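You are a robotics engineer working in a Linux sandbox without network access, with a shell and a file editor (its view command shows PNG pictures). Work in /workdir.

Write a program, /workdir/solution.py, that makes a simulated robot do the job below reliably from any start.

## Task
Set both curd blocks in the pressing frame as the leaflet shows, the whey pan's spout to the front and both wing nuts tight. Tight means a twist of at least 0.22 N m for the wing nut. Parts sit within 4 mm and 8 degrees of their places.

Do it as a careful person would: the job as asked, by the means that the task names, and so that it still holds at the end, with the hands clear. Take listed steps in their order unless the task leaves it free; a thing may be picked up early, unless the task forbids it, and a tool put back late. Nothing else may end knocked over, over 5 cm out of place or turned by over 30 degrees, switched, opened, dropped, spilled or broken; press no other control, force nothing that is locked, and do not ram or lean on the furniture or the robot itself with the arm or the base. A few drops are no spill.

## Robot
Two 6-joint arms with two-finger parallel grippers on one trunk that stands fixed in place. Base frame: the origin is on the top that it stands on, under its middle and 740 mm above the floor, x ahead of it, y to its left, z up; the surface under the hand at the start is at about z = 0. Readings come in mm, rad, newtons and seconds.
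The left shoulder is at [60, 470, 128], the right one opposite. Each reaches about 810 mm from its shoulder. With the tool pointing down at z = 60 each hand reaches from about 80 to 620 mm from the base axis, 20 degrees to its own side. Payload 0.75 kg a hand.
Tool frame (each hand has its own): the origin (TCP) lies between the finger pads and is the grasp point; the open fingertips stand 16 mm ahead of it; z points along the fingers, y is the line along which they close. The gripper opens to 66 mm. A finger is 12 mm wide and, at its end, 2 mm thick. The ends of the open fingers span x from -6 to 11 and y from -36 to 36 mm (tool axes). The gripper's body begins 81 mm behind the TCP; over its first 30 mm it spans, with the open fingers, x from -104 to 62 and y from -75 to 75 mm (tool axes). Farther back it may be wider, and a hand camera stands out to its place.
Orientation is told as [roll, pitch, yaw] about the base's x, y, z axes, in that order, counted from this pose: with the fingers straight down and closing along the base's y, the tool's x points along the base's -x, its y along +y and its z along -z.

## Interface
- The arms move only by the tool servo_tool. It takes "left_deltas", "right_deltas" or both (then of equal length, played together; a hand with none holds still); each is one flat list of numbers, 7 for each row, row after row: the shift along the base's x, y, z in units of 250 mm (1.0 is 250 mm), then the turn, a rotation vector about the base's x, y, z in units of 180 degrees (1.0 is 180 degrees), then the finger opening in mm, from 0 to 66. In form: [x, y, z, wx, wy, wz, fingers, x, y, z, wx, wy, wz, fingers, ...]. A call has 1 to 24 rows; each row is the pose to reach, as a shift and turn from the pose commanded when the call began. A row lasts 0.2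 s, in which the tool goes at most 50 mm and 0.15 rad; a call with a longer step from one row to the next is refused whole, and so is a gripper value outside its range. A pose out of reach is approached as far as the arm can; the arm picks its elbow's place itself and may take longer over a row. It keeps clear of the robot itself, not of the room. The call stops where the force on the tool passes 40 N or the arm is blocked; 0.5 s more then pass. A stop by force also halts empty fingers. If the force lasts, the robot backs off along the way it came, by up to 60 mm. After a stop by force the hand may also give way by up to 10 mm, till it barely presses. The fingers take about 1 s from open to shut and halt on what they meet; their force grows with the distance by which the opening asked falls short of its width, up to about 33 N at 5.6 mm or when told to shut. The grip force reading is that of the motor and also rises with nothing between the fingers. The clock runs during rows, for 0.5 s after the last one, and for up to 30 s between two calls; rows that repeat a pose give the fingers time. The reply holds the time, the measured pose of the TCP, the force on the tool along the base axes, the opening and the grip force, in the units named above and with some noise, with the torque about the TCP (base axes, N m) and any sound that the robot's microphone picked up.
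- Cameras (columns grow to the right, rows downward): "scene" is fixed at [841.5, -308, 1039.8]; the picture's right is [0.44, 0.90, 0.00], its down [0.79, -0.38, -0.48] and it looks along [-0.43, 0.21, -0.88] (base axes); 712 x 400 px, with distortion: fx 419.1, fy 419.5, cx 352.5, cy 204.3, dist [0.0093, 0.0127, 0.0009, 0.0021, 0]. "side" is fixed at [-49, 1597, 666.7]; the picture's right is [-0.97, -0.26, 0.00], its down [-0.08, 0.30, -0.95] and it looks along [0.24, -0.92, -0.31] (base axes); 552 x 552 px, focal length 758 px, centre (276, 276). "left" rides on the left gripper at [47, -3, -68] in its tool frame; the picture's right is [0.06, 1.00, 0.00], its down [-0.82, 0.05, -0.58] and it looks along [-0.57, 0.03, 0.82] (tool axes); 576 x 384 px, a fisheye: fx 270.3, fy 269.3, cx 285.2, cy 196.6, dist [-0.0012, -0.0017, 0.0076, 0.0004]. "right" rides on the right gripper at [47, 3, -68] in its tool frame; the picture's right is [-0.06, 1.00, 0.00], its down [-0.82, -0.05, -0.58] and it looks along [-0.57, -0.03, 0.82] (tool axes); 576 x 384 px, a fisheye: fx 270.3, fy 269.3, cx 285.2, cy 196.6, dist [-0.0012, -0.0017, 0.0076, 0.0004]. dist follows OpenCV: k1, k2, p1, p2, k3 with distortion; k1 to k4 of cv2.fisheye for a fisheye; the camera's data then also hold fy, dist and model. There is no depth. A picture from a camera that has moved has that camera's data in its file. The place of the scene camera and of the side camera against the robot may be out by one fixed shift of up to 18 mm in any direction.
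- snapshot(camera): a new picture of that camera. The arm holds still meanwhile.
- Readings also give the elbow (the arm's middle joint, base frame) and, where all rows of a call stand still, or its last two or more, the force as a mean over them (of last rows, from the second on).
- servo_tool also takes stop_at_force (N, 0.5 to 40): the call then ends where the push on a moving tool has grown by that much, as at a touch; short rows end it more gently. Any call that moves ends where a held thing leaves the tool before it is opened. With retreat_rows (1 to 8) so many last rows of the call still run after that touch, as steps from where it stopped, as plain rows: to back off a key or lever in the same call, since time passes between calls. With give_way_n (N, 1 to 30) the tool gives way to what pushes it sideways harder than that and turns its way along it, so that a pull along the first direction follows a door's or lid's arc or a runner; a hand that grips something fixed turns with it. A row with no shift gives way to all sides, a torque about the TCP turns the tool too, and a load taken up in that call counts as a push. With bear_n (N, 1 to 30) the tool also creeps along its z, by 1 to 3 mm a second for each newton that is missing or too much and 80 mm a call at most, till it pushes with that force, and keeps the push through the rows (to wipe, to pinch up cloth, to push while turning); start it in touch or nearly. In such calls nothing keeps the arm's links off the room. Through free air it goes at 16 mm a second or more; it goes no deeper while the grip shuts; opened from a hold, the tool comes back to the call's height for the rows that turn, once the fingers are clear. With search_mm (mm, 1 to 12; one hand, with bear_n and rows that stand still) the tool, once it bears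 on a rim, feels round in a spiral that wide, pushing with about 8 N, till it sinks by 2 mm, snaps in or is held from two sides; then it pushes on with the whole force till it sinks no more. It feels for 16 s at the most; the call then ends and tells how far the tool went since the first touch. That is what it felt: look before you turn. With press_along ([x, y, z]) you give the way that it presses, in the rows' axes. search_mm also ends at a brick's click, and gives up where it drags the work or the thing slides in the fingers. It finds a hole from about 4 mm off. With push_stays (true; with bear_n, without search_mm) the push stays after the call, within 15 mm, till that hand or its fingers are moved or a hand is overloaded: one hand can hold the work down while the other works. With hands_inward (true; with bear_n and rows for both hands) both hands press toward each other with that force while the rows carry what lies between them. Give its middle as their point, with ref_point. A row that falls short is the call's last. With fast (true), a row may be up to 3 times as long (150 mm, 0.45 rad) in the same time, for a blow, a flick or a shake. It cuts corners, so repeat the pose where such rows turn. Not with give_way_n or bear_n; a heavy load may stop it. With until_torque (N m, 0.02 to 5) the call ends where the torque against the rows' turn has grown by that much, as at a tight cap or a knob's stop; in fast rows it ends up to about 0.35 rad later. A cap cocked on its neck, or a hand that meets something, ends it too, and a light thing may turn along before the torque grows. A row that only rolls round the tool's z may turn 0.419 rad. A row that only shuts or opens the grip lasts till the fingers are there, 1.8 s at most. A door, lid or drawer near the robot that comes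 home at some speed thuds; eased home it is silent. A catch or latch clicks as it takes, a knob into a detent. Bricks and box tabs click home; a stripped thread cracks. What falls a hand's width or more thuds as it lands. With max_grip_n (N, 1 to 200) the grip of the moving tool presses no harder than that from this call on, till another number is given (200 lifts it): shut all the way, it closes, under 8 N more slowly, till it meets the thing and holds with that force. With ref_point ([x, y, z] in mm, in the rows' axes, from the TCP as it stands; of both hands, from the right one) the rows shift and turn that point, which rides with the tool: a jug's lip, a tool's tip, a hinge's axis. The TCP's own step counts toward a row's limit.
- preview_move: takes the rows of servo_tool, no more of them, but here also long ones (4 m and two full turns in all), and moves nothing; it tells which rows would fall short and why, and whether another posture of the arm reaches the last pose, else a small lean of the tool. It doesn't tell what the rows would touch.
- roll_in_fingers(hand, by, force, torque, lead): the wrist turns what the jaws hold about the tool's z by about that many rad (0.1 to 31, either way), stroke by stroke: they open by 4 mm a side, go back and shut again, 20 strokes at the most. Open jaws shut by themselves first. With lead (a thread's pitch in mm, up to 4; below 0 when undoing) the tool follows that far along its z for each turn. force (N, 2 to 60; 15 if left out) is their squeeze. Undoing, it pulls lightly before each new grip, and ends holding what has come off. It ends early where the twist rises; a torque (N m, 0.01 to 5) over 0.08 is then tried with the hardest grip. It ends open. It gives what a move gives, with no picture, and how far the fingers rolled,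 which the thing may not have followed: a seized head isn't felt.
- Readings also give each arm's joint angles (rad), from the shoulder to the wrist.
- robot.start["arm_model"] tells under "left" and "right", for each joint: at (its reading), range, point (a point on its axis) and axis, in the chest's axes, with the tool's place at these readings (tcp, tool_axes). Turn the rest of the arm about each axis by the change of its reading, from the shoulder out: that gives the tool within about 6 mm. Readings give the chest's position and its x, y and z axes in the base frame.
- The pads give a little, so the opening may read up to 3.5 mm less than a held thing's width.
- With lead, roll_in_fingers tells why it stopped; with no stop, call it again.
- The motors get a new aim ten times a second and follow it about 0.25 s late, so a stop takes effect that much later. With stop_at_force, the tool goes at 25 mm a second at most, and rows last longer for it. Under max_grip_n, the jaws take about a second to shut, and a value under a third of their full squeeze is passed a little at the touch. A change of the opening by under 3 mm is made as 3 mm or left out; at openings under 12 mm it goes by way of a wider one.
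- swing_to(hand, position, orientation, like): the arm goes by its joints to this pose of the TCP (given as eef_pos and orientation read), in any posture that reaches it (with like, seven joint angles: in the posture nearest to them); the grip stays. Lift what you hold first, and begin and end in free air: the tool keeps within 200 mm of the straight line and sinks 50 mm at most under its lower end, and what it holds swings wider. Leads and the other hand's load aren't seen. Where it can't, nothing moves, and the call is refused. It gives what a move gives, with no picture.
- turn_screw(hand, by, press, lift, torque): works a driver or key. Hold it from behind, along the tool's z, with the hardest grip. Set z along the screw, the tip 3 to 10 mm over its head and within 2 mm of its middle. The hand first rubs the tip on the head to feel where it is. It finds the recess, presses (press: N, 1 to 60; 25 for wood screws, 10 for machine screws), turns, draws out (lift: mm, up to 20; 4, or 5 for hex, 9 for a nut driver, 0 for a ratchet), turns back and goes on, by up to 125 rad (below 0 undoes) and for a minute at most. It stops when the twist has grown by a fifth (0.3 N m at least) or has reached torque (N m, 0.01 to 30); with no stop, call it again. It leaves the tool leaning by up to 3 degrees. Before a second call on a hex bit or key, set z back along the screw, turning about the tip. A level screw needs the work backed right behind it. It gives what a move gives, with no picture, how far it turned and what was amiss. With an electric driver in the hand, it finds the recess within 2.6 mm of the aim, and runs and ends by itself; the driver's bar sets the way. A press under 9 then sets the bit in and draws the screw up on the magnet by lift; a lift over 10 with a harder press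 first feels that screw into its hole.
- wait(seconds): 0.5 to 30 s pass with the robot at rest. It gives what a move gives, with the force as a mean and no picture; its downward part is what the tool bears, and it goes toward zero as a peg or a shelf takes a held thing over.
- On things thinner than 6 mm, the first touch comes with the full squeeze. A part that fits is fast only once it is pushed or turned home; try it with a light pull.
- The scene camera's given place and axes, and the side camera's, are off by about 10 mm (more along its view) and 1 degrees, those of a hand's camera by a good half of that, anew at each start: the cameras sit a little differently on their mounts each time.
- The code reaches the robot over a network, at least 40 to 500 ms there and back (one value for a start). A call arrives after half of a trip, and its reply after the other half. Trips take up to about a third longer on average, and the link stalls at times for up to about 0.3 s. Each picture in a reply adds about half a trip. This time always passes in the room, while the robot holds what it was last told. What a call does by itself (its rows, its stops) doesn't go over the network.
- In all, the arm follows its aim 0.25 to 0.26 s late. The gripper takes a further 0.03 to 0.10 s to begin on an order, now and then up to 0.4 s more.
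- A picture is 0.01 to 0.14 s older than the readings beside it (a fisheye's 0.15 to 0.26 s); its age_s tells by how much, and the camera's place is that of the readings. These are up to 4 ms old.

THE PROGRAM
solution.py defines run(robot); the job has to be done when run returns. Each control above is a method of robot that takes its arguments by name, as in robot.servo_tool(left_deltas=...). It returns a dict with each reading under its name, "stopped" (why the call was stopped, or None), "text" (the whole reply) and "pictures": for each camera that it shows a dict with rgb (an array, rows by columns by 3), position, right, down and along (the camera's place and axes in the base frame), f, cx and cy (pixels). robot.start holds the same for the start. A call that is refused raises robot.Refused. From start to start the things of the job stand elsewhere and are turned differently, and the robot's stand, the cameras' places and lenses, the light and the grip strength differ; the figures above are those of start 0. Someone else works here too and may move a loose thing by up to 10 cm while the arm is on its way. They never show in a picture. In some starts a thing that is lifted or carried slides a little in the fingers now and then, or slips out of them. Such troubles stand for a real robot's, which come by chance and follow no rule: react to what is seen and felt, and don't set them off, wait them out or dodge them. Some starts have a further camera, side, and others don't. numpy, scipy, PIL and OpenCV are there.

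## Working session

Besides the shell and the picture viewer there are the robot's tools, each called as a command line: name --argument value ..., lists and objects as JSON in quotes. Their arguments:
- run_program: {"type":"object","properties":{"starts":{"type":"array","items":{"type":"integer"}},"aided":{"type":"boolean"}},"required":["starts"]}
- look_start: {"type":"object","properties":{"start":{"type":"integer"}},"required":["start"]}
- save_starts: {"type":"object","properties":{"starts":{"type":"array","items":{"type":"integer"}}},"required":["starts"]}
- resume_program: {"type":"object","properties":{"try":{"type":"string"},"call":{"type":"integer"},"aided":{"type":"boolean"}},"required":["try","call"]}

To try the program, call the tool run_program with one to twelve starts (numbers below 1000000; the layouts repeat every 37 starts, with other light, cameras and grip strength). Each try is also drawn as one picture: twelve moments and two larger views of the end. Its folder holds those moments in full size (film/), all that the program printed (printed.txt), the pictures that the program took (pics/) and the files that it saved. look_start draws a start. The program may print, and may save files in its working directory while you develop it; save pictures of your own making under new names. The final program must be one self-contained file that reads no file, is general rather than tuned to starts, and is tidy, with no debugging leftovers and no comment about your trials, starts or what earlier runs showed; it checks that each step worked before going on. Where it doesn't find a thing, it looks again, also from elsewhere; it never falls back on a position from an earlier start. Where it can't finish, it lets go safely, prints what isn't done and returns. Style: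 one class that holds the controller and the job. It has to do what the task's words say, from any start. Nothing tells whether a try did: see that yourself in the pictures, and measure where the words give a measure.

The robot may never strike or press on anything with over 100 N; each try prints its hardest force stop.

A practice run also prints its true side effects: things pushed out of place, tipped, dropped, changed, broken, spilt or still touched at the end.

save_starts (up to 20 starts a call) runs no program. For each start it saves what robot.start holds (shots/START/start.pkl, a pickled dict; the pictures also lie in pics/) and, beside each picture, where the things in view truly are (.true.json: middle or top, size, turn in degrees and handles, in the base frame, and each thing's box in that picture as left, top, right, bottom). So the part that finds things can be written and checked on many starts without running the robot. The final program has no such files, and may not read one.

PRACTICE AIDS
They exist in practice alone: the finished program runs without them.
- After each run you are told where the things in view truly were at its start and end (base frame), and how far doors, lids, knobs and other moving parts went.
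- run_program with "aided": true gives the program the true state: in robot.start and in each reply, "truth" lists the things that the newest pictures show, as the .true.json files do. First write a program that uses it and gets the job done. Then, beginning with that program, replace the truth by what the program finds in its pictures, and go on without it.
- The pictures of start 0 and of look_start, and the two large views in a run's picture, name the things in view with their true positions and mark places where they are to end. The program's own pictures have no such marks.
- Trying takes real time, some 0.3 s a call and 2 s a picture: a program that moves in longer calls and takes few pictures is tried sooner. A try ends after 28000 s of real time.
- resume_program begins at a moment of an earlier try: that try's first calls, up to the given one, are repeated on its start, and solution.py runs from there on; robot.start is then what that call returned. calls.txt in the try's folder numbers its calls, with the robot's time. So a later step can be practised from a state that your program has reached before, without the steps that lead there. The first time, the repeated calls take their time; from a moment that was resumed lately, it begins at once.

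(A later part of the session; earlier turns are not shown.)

View /workdir/tmp/look.png

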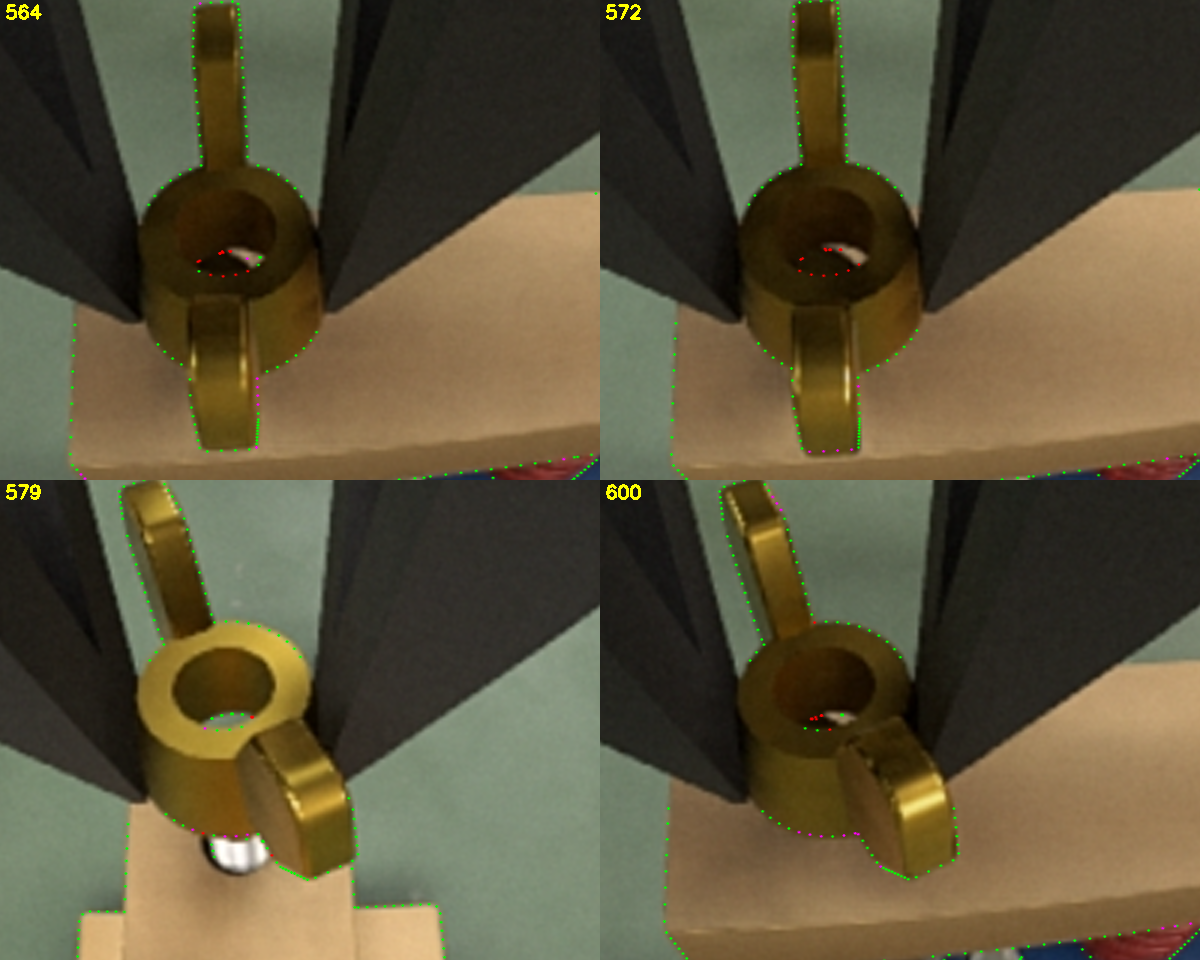

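```bash
cd /workdir; ls; wc -l src/*.py; ls dev; cat src/1_helpers.py src/2_models.py
```

```text
dev
pics
runs
shots
solution.py
src
start0
tmp
  246 src/1_helpers.py
  303 src/2_models.py
  458 src/3_sight.py
  119 src/4_motion.py
  157 src/5_plan.py
  195 src/6_skills.py
   71 src/7_nuts.py
  103 src/8_job.py
    4 src/9_run.py
 1656 total
armerr.py
ba.py
base.py
build.py
common.py
edit.py
ex1.py
ex10.py
ex2.py
ex3.py
ex4.py
ex5.py
ex6.py
ex7.py
ex8.py
ex9.py
fing.py
fit0.py
fr.py
fric.py
geo.py
gmm.py
kin0.py
lab.py
lay.py
look.py
rec.py
sheet.py
sol.py
t1.py
t10.py
t11.py
t12.py
t13.py
t14.py
t15.py
t16.py
t17.py
t18.py
t19.py
t2.py
t20.py
t21.py
t22.py
t23.py
t24.py
t25.py
t26.py
t27.py
t28.py
t29.py
t3.py
t30.py
t31.py
t32.py
t4.py
t5.py
t6.py
t7.py
t8.py
t9.py
tile.py
tr.sh
up1.py
up2.py
viz.py
"""Sets two curd blocks in the cheese pressing frame, as its leaflet shows.

The hand cameras match the outlines of the parts against solid models. One Kalman filter
holds the poses of all parts together with the errors of the arms and of the camera mounts.
Each part is taken with a grip planned against those models, lined up over its seat by sight,
lowered, let go and checked. Lengths are in mm, angles in rad.
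"""
import itertools
from types import SimpleNamespace as Record

import cv2
import numpy as np
from scipy.spatial import ConvexHull
from scipy.spatial.transform import Rotation

# ---------------------------------------------------------------- rigid motions

X_AXIS, Y_AXIS, Z_AXIS = np.eye(3)


def pose(position=(0, 0, 0), rotation=np.eye(3)):
    result = np.eye(4)
    result[:3, :3], result[:3, 3] = rotation, position
    return result


def shift(x=0.0, y=0.0, z=0.0):
    return pose((x, y, z))


def turn(axis, angle=1.0):
    return pose(rotation=cv2.Rodrigues(np.asarray(axis, float) * angle)[0])


def inverse(frame):
    return pose(-frame[:3, 3] @ frame[:3, :3], frame[:3, :3].T)


def carry(frame, points):
    return points @ frame[:3, :3].T + frame[:3, 3]


def nudged(frame, change):
    """The frame shifted by change[:3] and turned about its own origin by change[3:]."""
    return pose(frame[:3, 3] + change[:3], turn(change[3:])[:3, :3] @ frame[:3, :3])


def difference(goal, frame):
    """The change that nudges frame onto goal."""
    spin = Rotation.from_matrix(goal[:3, :3] @ frame[:3, :3].T).as_rotvec()
    return np.r_[goal[:3, 3] - frame[:3, 3], spin]


def cross_matrix(v):
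    return np.array([[0, -v[2], v[1]], [v[2], 0, -v[0]], [-v[1], v[0], 0]])


def unit(v):
    return v / (np.linalg.norm(v, axis=-1, keepdims=True) + 1e-12)


def heading(frame):
    return np.arctan2(frame[1, 0] - frame[0, 1], frame[0, 0] + frame[1, 1])


def lean(frame):
    return np.arccos(np.clip(frame[2, 2], -1, 1))


def wrapped(angle, period=2 * np.pi):
    return (angle + period / 2) % period - period / 2


# ---------------------------------------------------------------- solids

TABLE, WOOD, STEEL, BLUE, WHITE, CREAM, RED, BLACK, BRASS, SHINY, OTHER = range(11)


def bounded(points, **fields):
    middle = (points.min(0) + points.max(0)) / 2
    size = np.linalg.norm(points - middle, axis=1).max()
    return Record(points=points, middle=middle, size=size, **fields)


def hull(points, material):
    """A convex solid, with its faces as planes and its edges with the two faces at each."""
    points = np.array(points, float)
    shell = ConvexHull(points)
    ends, faces = [], []
    for i, neighbours in enumerate(shell.neighbors):
        for corner, j in enumerate(neighbours):
            if j > i and shell.equations[i, :3] @ shell.equations[j, :3] < 0.9999:
                ends.append(points[np.delete(shell.simplices[i], corner)])
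                faces.append(shell.equations[[i, j]])
    return bounded(points, material=material, radius=None, ends=np.array(ends),
                   faces=np.array(faces), planes=np.unique(shell.equations.round(6), axis=0))


def box(xs, ys, zs, material, bevel=0.0):
    corners = np.array(list(itertools.product(xs, ys, zs)), float)
    inward = np.sign(corners.mean(0) - corners) * bevel
    return hull(np.vstack([corners + inward * keep for keep in 1 - np.eye(3)]), material)


def tube(radius, zs, material, bore=0.0, at=(0, 0)):
    """An upright cylinder, hollow if it has a bore."""
    angles = np.arange(12) * np.pi / 6
    rim = at + radius * np.c_[np.cos(angles), np.sin(angles)]
    points = np.vstack([np.c_[rim, np.full(12, z)] for z in zs])
    return bounded(points, material=material, radius=radius, bore=bore, zs=zs,
                   at=np.array(at, float))


def chamfered(radius, zs, material, bevel, at=(0, 0)):
    return [tube(radius, (zs[0] + bevel, zs[1] - bevel), material, at=at),
            tube(radius - bevel, zs, material, at=at)]


def shape(solids, **fields):
    return bounded(np.vstack([solid.points for solid in solids]), solids=solids, **fields)


def circle_span(radius, start, rays):
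    a, b = (rays[:, :2] ** 2).sum(1) + 1e-12, rays[:, :2] @ start
    square = b * b - a * (start @ start - radius ** 2)
    root = np.sqrt(np.maximum(square, 0))
    return np.where(square > 0, (-b - root) / a, 1e9), np.where(square > 0, (root - b) / a, -1e9)


def ray_span(solid, eye, rays):
    """Where each ray enters and leaves the solid; it misses if it leaves first."""
    if solid.radius is None:
        slope = rays @ solid.planes[:, :3].T + 1e-12
        reach = -(solid.planes[:, :3] @ eye + solid.planes[:, 3]) / slope
        return np.where(slope < 0, reach, -1e9).max(1), np.where(slope > 0, reach, 1e9).min(1)
    caps = (np.array(solid.zs)[:, None] - eye[2]) / (rays[:, 2] + 1e-12)
    enter, leave = circle_span(solid.radius, eye[:2] - solid.at, rays)
    enter, leave = np.maximum(enter, caps.min(0)), np.minimum(leave, caps.max(0))
    if solid.bore:
        near, far = circle_span(solid.bore, eye[:2] - solid.at, rays)
        enter = np.where((near <= enter) & (enter <= far), far, enter)
    return enter, leave


def aimed_at(ball, eye, rays):
    way = ball.middle - eye
    square = way @ way - ball.size ** 2
    return np.nonzero(rays @ way > (np.sqrt(square) if square > 0 else -1e9))[0]


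def cast(eye, rays, bodies):
    """For each ray the material that it meets first, and which of the (shape, pose) bodies."""
    depth = eye[2] / np.maximum(-rays[:, 2], 1e-6)
    material, owner = np.full(len(rays), TABLE), np.full(len(rays), -1)
    for number, (form, frame) in enumerate(bodies):
        start, ways = carry(inverse(frame), eye), rays @ frame[:3, :3]
        near = aimed_at(form, start, ways)
        ways = ways[near]
        for solid in form.solids if len(near) else ():
            some = aimed_at(solid, start, ways)
            if len(some):
                enter, leave = ray_span(solid, start, ways[some])
                hit = (0 < enter) & (enter < leave) & (enter < depth[near[some]])
                which = near[some[hit]]
                depth[which], material[which], owner[which] = enter[hit], solid.material, number
    return material, owner


def silhouette(solid, eye, spacing):
    """Points on the solid's outline as seen from eye, with tangents and outward directions."""
    pieces, lines = [], []
    if solid.radius is None:
        front = solid.faces[..., :3] @ eye + solid.faces[..., 3] > 0
        edge = front[:, 0] != front[:, 1]
        lines = list(zip(solid.ends[edge], solid.faces[edge, :, :3].sum(1)))
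    else:
        for radius, sign in ((solid.radius, 1), (solid.bore, -1))[:2 if solid.bore else 1]:
            angles = np.linspace(0, 2 * np.pi, max(8, int(6.3 * radius / spacing)), False)
            out = np.c_[np.cos(angles), np.sin(angles), 0 * angles]
            for z, cap in zip(solid.zs, (-Z_AXIS, Z_AXIS)):
                points = np.r_[solid.at, z] + radius * out
                edge = (sign * ((eye - points) * out).sum(1) > 0) != ((eye - points) @ cap > 0)
                along = out[edge][:, [1, 0, 2]] * (-1, 1, 0)
                pieces.append(np.c_[points[edge], along, sign * out[edge] + cap])
        way = eye[:2] - solid.at
        for side in (-1, 1) if np.hypot(*way) > solid.radius else ():
            angle = np.arctan2(way[1], way[0]) + side * np.arccos(solid.radius / np.hypot(*way))
            out = np.array([np.cos(angle), np.sin(angle), 0])
            lines.append((np.array([(*solid.at, z) for z in solid.zs]) + solid.radius * out, out))
    for (first, last), out in lines:
        length = np.linalg.norm(last - first)
        count = int(length / spacing + 0.6)
        piece = np.empty((count, 9))
        piece[:, :3] = first + (last - first) * (np.arange(count)[:, None] + 0.5) / max(count, 1)
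        piece[:, 3:6], piece[:, 6:] = (last - first) / length, out
        pieces.append(piece)
    return np.vstack(pieces + [np.empty((0, 9))])


def solid_distance(solid, points):
    """How far the points are outside the solid; a little too small beside its corners."""
    if solid.radius is None:
        return (points @ solid.planes[:, :3].T + solid.planes[:, 3]).max(1)
    radial = np.hypot(points[:, 0] - solid.at[0], points[:, 1] - solid.at[1])
    side = np.maximum(radial - solid.radius, solid.bore - radial if solid.bore else -1e9)
    return np.maximum(side, np.maximum(solid.zs[0] - points[:, 2], points[:, 2] - solid.zs[1]))


def obstacles(bodies):
    """The solids of the (shape, pose) bodies, each with the box that holds it."""
    parts = [(solid, frame) for form, frame in bodies for solid in form.solids]
    corners = [carry(frame, solid.points) for solid, frame in parts]
    return Record(parts=[(solid, inverse(frame)) for solid, frame in parts],
                  low=np.array([points.min(0) for points in corners]) - 2,
                  high=np.array([points.max(0) for points in corners]) + 2)


def clearance(points, around, enough):
    """The least distance of the points from the obstacles around, at most enough."""
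    planes = np.ascontiguousarray(points.T)
    gaps = np.maximum(around.low - planes.max(1), planes.min(1) - around.high).max(1)
    for index in np.argsort(gaps):
        if gaps[index] >= enough:
            break
        low, high = around.low[index, :, None], around.high[index, :, None]
        near = np.maximum(low - planes, planes - high).max(0) < enough
        if near.any():
            solid, view = around.parts[index]
            enough = min(enough, solid_distance(solid, carry(view, points[near])).min())
    return enough


def skin(solids, spacing):
    """Points spread over the surfaces of the solids."""
    points = []
    for solid in solids:
        low, high = solid.points.min(0), solid.points.max(0)
        axes = [np.linspace(a, b, int((b - a) / spacing) + 2) for a, b in zip(low, high)]
        grid = np.stack(np.meshgrid(*axes), -1).reshape(-1, 3)
        depth = solid_distance(solid, grid)
        points += [grid[(depth < 0.01) & (depth > -spacing * 0.7)], solid.points]
        for first, last in solid.ends if solid.radius is None else ():
            points.append(np.linspace(first, last, int(np.linalg.norm(last - first) / spacing) + 2))
    return np.unique(np.vstack(points).round(1), axis=0)


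# ---------------------------------------------------------------- the things on the table

SIDES = (-1, 1)
STUD_Y, SHOULDER_Z, BAR_TOP, STUD_TOP = 108.0, 136.5, 154.5, 167.0
RING_Y = 48.0
WING = ((9, 2.5), (18.5, 7), (25, 17.7), (23, 24.5), (15, 25), (8, 13))

# Each part has its origin under its middle, with y along its length. Its outline repeats after
# a turn by period, which is 0 for round parts.
SHAPES = {
    'frame': shape(
        [box((-60, 60), (-135, 135), (0, 20), WOOD, 2)]
        + [tube(radius, zs, SHINY, at=(0, side * STUD_Y)) for side in SIDES
           for radius, zs in ((8, (20, SHOULDER_Z)), (4.9, (SHOULDER_Z, STUD_TOP - 1.5)),
                              (4.2, (STUD_TOP - 1.5, STUD_TOP)))]
        + [tube(3, (20, 29), SHINY, at=(a * x, b * y))
           for x, y in ((46, 60), (24, 94)) for a in SIDES for b in SIDES],
        count=1, period=np.pi),
    'leaflet': shape(
        [hull([(x, side * 210, z) for side in SIDES
               for x, z in ((-96, 2), (-93, 0), (93, 265), (96, 263))], CREAM),
         box((-93, 96), (-210, 210), (0, 3), CREAM),
         hull([(x, side * 130, z) for side in SIDES
               for x, z in ((-90, 0), (85, 245), (85, 0))], OTHER)],
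        count=1, period=2 * np.pi),
    'pan': shape(
        [box((-39, 39), (-87, 87), (0, 4), STEEL), box((39, 41), (-89, 89), (0, 18), STEEL),
         box((-75, -39), (-9, 9), (0, 2), STEEL)]
        + [box(xs, (side * y0, side * y1), (0, top), STEEL) for side in SIDES
           for xs, y0, y1, top in (((-39, 39), 87, 89, 18), ((-41, -39), 9, 89, 18),
                                   ((-75, -41), 9, 11, 11))],
        count=1, period=2 * np.pi),
    'bar': shape(
        [box((-18, 18), (-128, 128), (0, 18), WOOD, 1)]
        + [tube(6, (-0.05, 18.05), OTHER, at=(0, side * STUD_Y)) for side in SIDES],
        count=1, period=np.pi),
    'guide': shape(
        [tube(37, (0, 9), BLUE, 31, (0, side * RING_Y)) for side in SIDES]
        + [box((-12, 12), (-16, 16), (0, 9), BLUE), box((-15, 15), (-5.3, 5.3), (9, 30), BLUE)],
        count=1, period=np.pi),
    'mould': shape([tube(29.5, (0, 66), WHITE, 27), tube(27, (0, 4), WHITE)], count=2, period=0),
    'curd': shape(chamfered(24.5, (0, 46), CREAM, 2), count=2, period=0),
    'follower': shape([tube(25, (0, 12), BLUE)] + chamfered(9.5, (9, 36), BLUE, 1),
                      count=2, period=0),
    'spring': shape([tube(14, (0, 40), RED, 11)], count=2, period=0),
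    'pad': shape([tube(17, (8, 18), BLACK), tube(10, (0, 8), BLACK)], count=2, period=0),
    'nut': shape(
        [tube(radius, (0, top), BRASS, 5.5) for radius, top in ((9, 13.5), (10, 6.8), (11.1, 1.5))]
        + [hull([(x, side * y, z) for x in (-2.4, 2.4) for y, z in WING], BRASS) for side in SIDES],
        count=2, period=np.pi),
}
TABLE_TOP = ((-40, -650), (780, 650))

# How each part is handled. A grip is a point of the part, the direction along which the fingers
# close, counted from its y, and its width there. The part meets its seat's rim when it is entry
# above its place, and is let go drop above it; play is how far to the side it may then be.
ACROSS = np.pi / 2
HANDLING = {kind: Record(grips=grips, force=force, sag=sag, entry=entry, drop=drop, play=play)
            for kind, grips, force, sag, entry, drop, play in (
    ('pan', [((40, 0, 11), side * ACROSS, 2) for side in SIDES], 200, 0.010, 9, 0, 2),
    ('guide', [((0, 0, 19), 0, 10.6), ((0, 0, 19), ACROSS, 30)], 20, 0.001, 14, 0, 2),
    ('mould', [((0, 0, 50), 0, 59)], 12, 0.001, 9, 0, 1.5),
    ('curd', [((0, 0, 42), 0, 49)], 4, 0.003, 62, 31, 2.5),
    ('follower', [((0, 0, 29), 0, 19)], 15, 0.001, 16, 1.5, 2),
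    ('spring', [((0, 0, 28), 0, 28)], 12, 0.001, 24, 2, 1.5),
    ('pad', [((0, 0, 13), 0, 34)], 12, 0.001, 8, 1, 1),
    ('bar', [((0, 0, 10), ACROSS, 36)], 200, 0.004, 30.5, 1, 1),
    ('nut', [((0, -0.5, 10), ACROSS, 20)], 25, 0.001, 3, -1.2, 1.3))}
SKINS = {kind: skin(SHAPES[kind].solids, 8) for kind in HANDLING}

# ---------------------------------------------------------------- the robot

SHOULDERS = {'left': (60, 470, 128), 'right': (60, -470, 128)}
JOINT_SIGNS = {'left': (-1, 1, 1, -1, 1, -1), 'right': (1, 1, 1, 1, 1, 1)}
LINKS = ((0, 0, 0), (0, 0, 0), (59.55, 0, 300), (0, 0, 300), (0, 0, 0), (0, 0, 0))
JOINT_AXES = (Z_AXIS, Y_AXIS, Y_AXIS, Z_AXIS, Y_AXIS, Z_AXIS)
WRIST_TO_TOOL = 199.8
JOINT_RANGE = np.array([(-2.6, 2.6), (-1.7, 1.2), (0.42, 3.0), (-1.3, 1.3), (0.35, 2.16),
                        (-3.0, 3.0)])
DOWNWARD = turn(Y_AXIS, np.pi)
FULL_OPENING = 66.0
FIXTURES = shape([tube(40, (0, 80), OTHER, at=(20, 0)), tube(22, (80, 900), OTHER, at=(20, 0))]
                 + [tube(radius, (0, top), OTHER, at=SHOULDERS[side][:2]) for side in SHOULDERS
                    for radius, top in ((100, 12), (65, 170))])

# The fingers, with y counted outward from the gripping face, and the rest of the hand.
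FINGER_SECTIONS = ((16, -1, 9.2, 0, 1.5), (-30, -16.6, 18.2, 4, 20.7), (-50, -25, 26, 5, 30))
FINGERS = {side: shape(
    [hull([(x, side * y, z) for z, x0, x1, y0, y1 in FINGER_SECTIONS
           for x in (x0, x1) for y in (y0, y1)], OTHER),
     box((-26, 28), (side * 1, side * 32), (-76, -44), OTHER, 4)]) for side in SIDES}
FINGER_EDGES = (((-0.8, -0.2, 15.6), (9.2, 0, 16), 1, 8),
                ((-0.8, -0.2, 15.6), (-16.6, 3.96, -30), -1, 24),
                ((9.2, 0.28, 16), (15.5, 14.6, -16.2), 1, 18))
PALM = shape([box(*spans, OTHER) for spans in (
    ((-112, -55), (-27, 27), (-145, -98)), ((-55, -30), (-20, 20), (-142, -120)),
    ((-30, 30), (-20, 20), (-145, -75)), ((-24, 24), (-77, 77), (-103, -74)),
    ((30, 70), (-14, 14), (-102, -70)), ((-36, 36), (-36, 36), (-236, -145)))])
FINGER_SKINS = {side: skin(FINGERS[side].solids, 7) for side in SIDES}
PALM_SKIN = skin(PALM.solids, 14)
LIMB = shape([box((-28, 28), (-32, 32), (-300, 0), OTHER)])
FOREARM_SKIN = skin(LIMB.solids, 28)
PAD_MIDDLE = np.array([3.5, 0, 10])
LONGEST_REACH = 596.0

# A joint turns only once its motor's aim leads it by its sag, plus or minus its friction. These
# are the first guesses of both, the doubt about them, and the scatter from move to move.
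LEADS = np.array([(0, 3), (-18, 14), (-5.5, 6), (0, 1), (0, 3.5), (0, 1.5)]) * 1e-3
LEAD_DOUBT = np.array([(0.5, 1.2), (7, 5), (3, 2), (0.5, 0.7), (1.5, 1.5), (0.5, 0.7)]) * 1e-3
LEAD_SCATTER = np.array([2, 3, 4, 2.5, 4, 3]) * 1e-3


def ways_to_hold(kind):
    """Poses of the tool in the part's axes, leaning about the line along which it closes."""
    grips, own = [], obstacles([(SHAPES[kind], np.eye(4))])
    for number, (point, angle, width) in enumerate(HANDLING[kind].grips):
        opening = min(width + 15, FULL_OPENING)
        hand = np.vstack([PALM_SKIN] + [FINGER_SKINS[s] + (0, s * opening / 2, 0) for s in SIDES])
        for tilt in np.radians(np.arange(-48, 49, 8)):
            tool = (shift(*point) @ turn(Z_AXIS, angle) @ turn(Y_AXIS, tilt) @ DOWNWARD
                    @ shift(*-PAD_MIDDLE))
            for rise in range(5):
                if clearance(carry(shift(z=rise) @ tool, hand), own, 2) > 0.9:
                    grips.append(Record(tool=shift(z=rise) @ tool, width=width, opening=opening,
                                        tilt=abs(tilt), give=5 * (kind == 'curd'),
                                        cost=0.6 * abs(tilt) + 1.2 * tilt ** 2 + 0.1 * number))
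                    break
    return sorted(grips, key=lambda grip: grip.cost)


GRIPS = {kind: ways_to_hold(kind) for kind in HANDLING}


def chain(side, joints):
    """The frame of each link, and last that of the tool."""
    frames = [pose(SHOULDERS[side])]
    for link, axis, angle in zip(LINKS, JOINT_AXES, joints):
        frames.append(frames[-1] @ pose(link) @ turn(axis, angle))
    return frames[1:] + [frames[-1] @ shift(z=WRIST_TO_TOOL)]


def joint_twists(frames):
    """What a turn of each joint does to the tool, as columns (motion at the origin, turn)."""
    axes = np.array([frame[:3, :3] @ axis for frame, axis in zip(frames, JOINT_AXES)])
    return np.c_[np.cross([frame[:3, 3] for frame in frames[:6]], axes), axes].T


def solve_joints(side, tool):
    """The joint angles for a pose of the tool, with the arm stretched if it is out of reach."""
    wrist = tool[:3, 3] - WRIST_TO_TOOL * tool[:3, 2] - SHOULDERS[side]
    upper, fore = np.hypot(LINKS[2][0], LINKS[2][2]), LINKS[3][2]
    kink, waist = np.arctan2(LINKS[2][0], LINKS[2][2]), np.arctan2(wrist[1], wrist[0])
    bend = np.arccos(np.clip((wrist @ wrist - upper ** 2 - fore ** 2) / (2 * upper * fore), -1, 1))
    pitch = (np.arctan2(np.hypot(wrist[0], wrist[1]), wrist[2])
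             - np.arctan2(fore * np.sin(bend), upper + fore * np.cos(bend)))
    rest = (turn(Z_AXIS, waist) @ turn(Y_AXIS, pitch + bend)).T @ tool
    return np.array([waist, pitch - kink, bend + kink, np.arctan2(rest[1, 2], rest[0, 2]),
                     lean(rest), np.arctan2(rest[2, 1], -rest[2, 0])])


def joint_loads(side, joints):
    """For each joint the factors on its sag and on its friction in this posture."""
    reach = np.linalg.norm(chain(side, joints)[4][:2, 3] - SHOULDERS[side][:2])
    factors = np.ones((6, 2))
    factors[1] = (reach - 60) / 340, (reach + 120) / 520
    return factors


def nearest_posture(side, tool):
    """Joint angles for a pose of the tool, which leans outward if the arm cannot have it so."""
    for _ in range(6):
        joints = solve_joints(side, tool)
        wrist = tool[:3, 3] - WRIST_TO_TOOL * tool[:3, 2] - SHOULDERS[side]
        angle = max((np.linalg.norm(wrist) - LONGEST_REACH) / WRIST_TO_TOOL, joints[4] - 2.08)
        if angle < 0.001:
            break
        tool = nudged(tool, np.r_[0, 0, 0, unit(np.cross(tool[:3, 2], wrist)) * min(angle, 0.3)])
    return np.clip(joints, JOINT_RANGE[:, 0] + 0.05, JOINT_RANGE[:, 1] - 0.05)


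def within_range(joints, margin=0.0):
    return bool(np.all((joints > JOINT_RANGE[:, 0] + margin)
                       & (joints < JOINT_RANGE[:, 1] - margin)))


# ---------------------------------------------------------------- pictures

# Material and weight, then mean and spread of log brightness, log red/green and log blue/green,
# all counted from the colour of the table.
COLOURS = (
    (TABLE, .65, (-.1, 0, 0), (.2, .026, .03)),
    (TABLE, .25, (.12, .03, .03), (.15, .028, .03)),
    (TABLE, .1, (-.6, -.02, -.03), (.3, .035, .045)),
    (WOOD, .2, (-.6, .33, -.35), (.28, .04, .07)),
    (WOOD, .45, (.14, .29, -.2), (.2, .035, .05)),
    (WOOD, .35, (.3, .23, -.13), (.15, .055, .045)),
    (STEEL, .25, (-.6, .09, .08), (.35, .035, .04)),
    (STEEL, .75, (.08, .1, .115), (.22, .025, .027)),
    (BLUE, .6, (-.38, -.39, .62), (.3, .09, .07)),
    (BLUE, .4, (-.07, -.23, .5), (.22, .09, .08)),
    (WHITE, .2, (-.35, .11, .08), (.3, .028, .035)),
    (WHITE, .8, (.3, .11, .1), (.19, .028, .035)),
    (CREAM, .45, (.2, .14, -.04), (.25, .028, .04)),
    (CREAM, .55, (.56, .11, .11), (.14, .03, .065)),
    (RED, .7, (-.6, .97, .04), (.25, .12, .06)),
    (RED, .3, (-.45, .7, .06), (.2, .17, .06)),
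    (BLACK, .4, (-1.1, .11, .12), (.35, .045, .05)),
    (BLACK, .6, (-.4, .12, .14), (.24, .026, .028)),
    (BRASS, .5, (-.97, .28, -.99), (.33, .07, .22)),
    (BRASS, .5, (-.24, .23, -.53), (.3, .065, .2)),
    (SHINY, 1, (-.35, .1, .05), (.55, .07, .1)),
)
ANY_COLOUR = 3.0
IMAGE_CIRCLE = 281
CELL = 4


def project(lens, points):
    """The fisheye's pixels for points in the camera's axes."""
    radial = np.hypot(points[..., 0], points[..., 1]) + 1e-9
    angle = np.arctan2(radial, points[..., 2])
    square = np.minimum(angle ** 2, 2.0)
    scale = angle * (1 + square * np.polyval(lens['dist'][3::-1], square)) / radial
    return points[..., :2] * scale[..., None] * (lens['f'], lens['fy']) + (lens['cx'], lens['cy'])


def pixel_rays(lens, pixels):
    focal = np.array([lens['f'], lens['fy']])
    plane = (pixels - (lens['cx'], lens['cy'])) / focal
    for _ in range(3):
        angle = np.linalg.norm(plane, axis=-1, keepdims=True) + 1e-9
        rays = np.concatenate([plane * np.sin(angle) / angle, np.cos(angle)], -1)
        plane = plane + (pixels - project(lens, rays)) / focal
    return rays


def camera_frame(picture):
    left, _, right = np.linalg.svd(np.array([picture[k] for k in ('right', 'down', 'along')]).T)
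    return pose(picture['position'], left @ right)


def colour_features(rgb):
    logs = np.log(cv2.GaussianBlur(rgb.astype(np.float32), (0, 0), 0.7) + 4)
    return np.dstack([logs.mean(2), logs[..., 0] - logs[..., 1], logs[..., 2] - logs[..., 1]])


def likelihoods(features):
    """For each material how likely each pixel's colour is."""
    result = np.zeros((OTHER + 1,) + features.shape[:2], np.float32)
    planes = np.ascontiguousarray(np.moveaxis(features, 2, 0), np.float32)
    for material, weight, mean, spread in COLOURS:
        square = sum(np.square((plane - m) / s) for plane, m, s in zip(planes, mean, spread))
        result[material] += float(weight / np.prod(spread)) / np.square(np.square(1 + square / 5))
    result[OTHER] = ANY_COLOUR
    return result


def contrast(shot, first, second, pixels):
    """From 1 where the pixels show the first material to -1 where they show the second."""
    column, row = np.rint(np.moveaxis(pixels, -1, 0)).astype(int)
    height, width = shot.image.shape[:2]
    row, column = np.clip(row, 0, height - 1), np.clip(column, 0, width - 1)
    first, second = shot.likely[first, row, column], shot.likely[second, row, column]
    return (first - second) / (first + second + ANY_COLOUR)


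def in_view(shot, pixels):
    """Which pixels lie in the picture and are not covered by the fingers."""
    column, row = (np.moveaxis(pixels, -1, 0) // CELL).astype(int)
    height, width = shot.open.shape
    return shot.open[np.clip(row, 0, height - 1), np.clip(column, 0, width - 1)]


def sharp_edges(shot, pixels, normals, by_hue):
    """How far along each normal the nearest steep change of colour lies, to a part of a pixel.
    Where by_hue is set, changes between shades of grey do not count."""
    steps = np.arange(-3.5, 3.6, 0.5)
    where = (pixels[:, None] + normals[:, None] * steps[:, None]).astype(np.float32)
    colours = cv2.remap(shot.image, where, None, cv2.INTER_LINEAR, borderMode=cv2.BORDER_REPLICATE)
    change = colours[:, 11] - colours[:, 3]
    change = unit(change - np.outer(change @ shot.grey * by_hue, shot.grey))
    slope = ((colours[:, 2:] - colours[:, :-2]) * change[:, None]).sum(2)
    peak = slope[:, 3:10].argmax(1) + 3
    window = peak[:, None] + np.arange(-3, 4)
    slope = np.take_along_axis(slope, window, 1)
    weight = np.maximum(slope - 0.5 * slope[:, 3:4], 0) + 1e-6
    return (weight * steps[window + 1]).sum(1) / weight.sum(1)


def match_edges(shot, outline, reach):
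    """Seeks, along each normal of the outline, the step from its inner to its outer material."""
    steps = np.arange(-reach - 3, reach + 4)
    where = outline.pixels[:, None] + outline.normals[:, None] * steps[:, None]
    sign = contrast(shot, outline.inner[:, None], outline.outer[:, None], where)
    band = sign[:, :-2] + sign[:, 1:-1] + sign[:, 2:]
    score, steps = (band[:, :-4] - band[:, 4:]) / 6, steps[3:-3]
    best = (score * np.exp(-0.25 * (steps / reach) ** 2)).argmax(1)
    outline.score = score[np.arange(len(best)), best]
    rough = outline.pixels + outline.normals * steps[best, None]
    pair = np.sort([outline.inner, outline.outer], 0)
    by_hue = (pair[0] < STEEL) & (pair[1] == STEEL)
    fine = sharp_edges(shot, rough, outline.normals, by_hue)
    outline.found = rough + outline.normals * fine[:, None]
```

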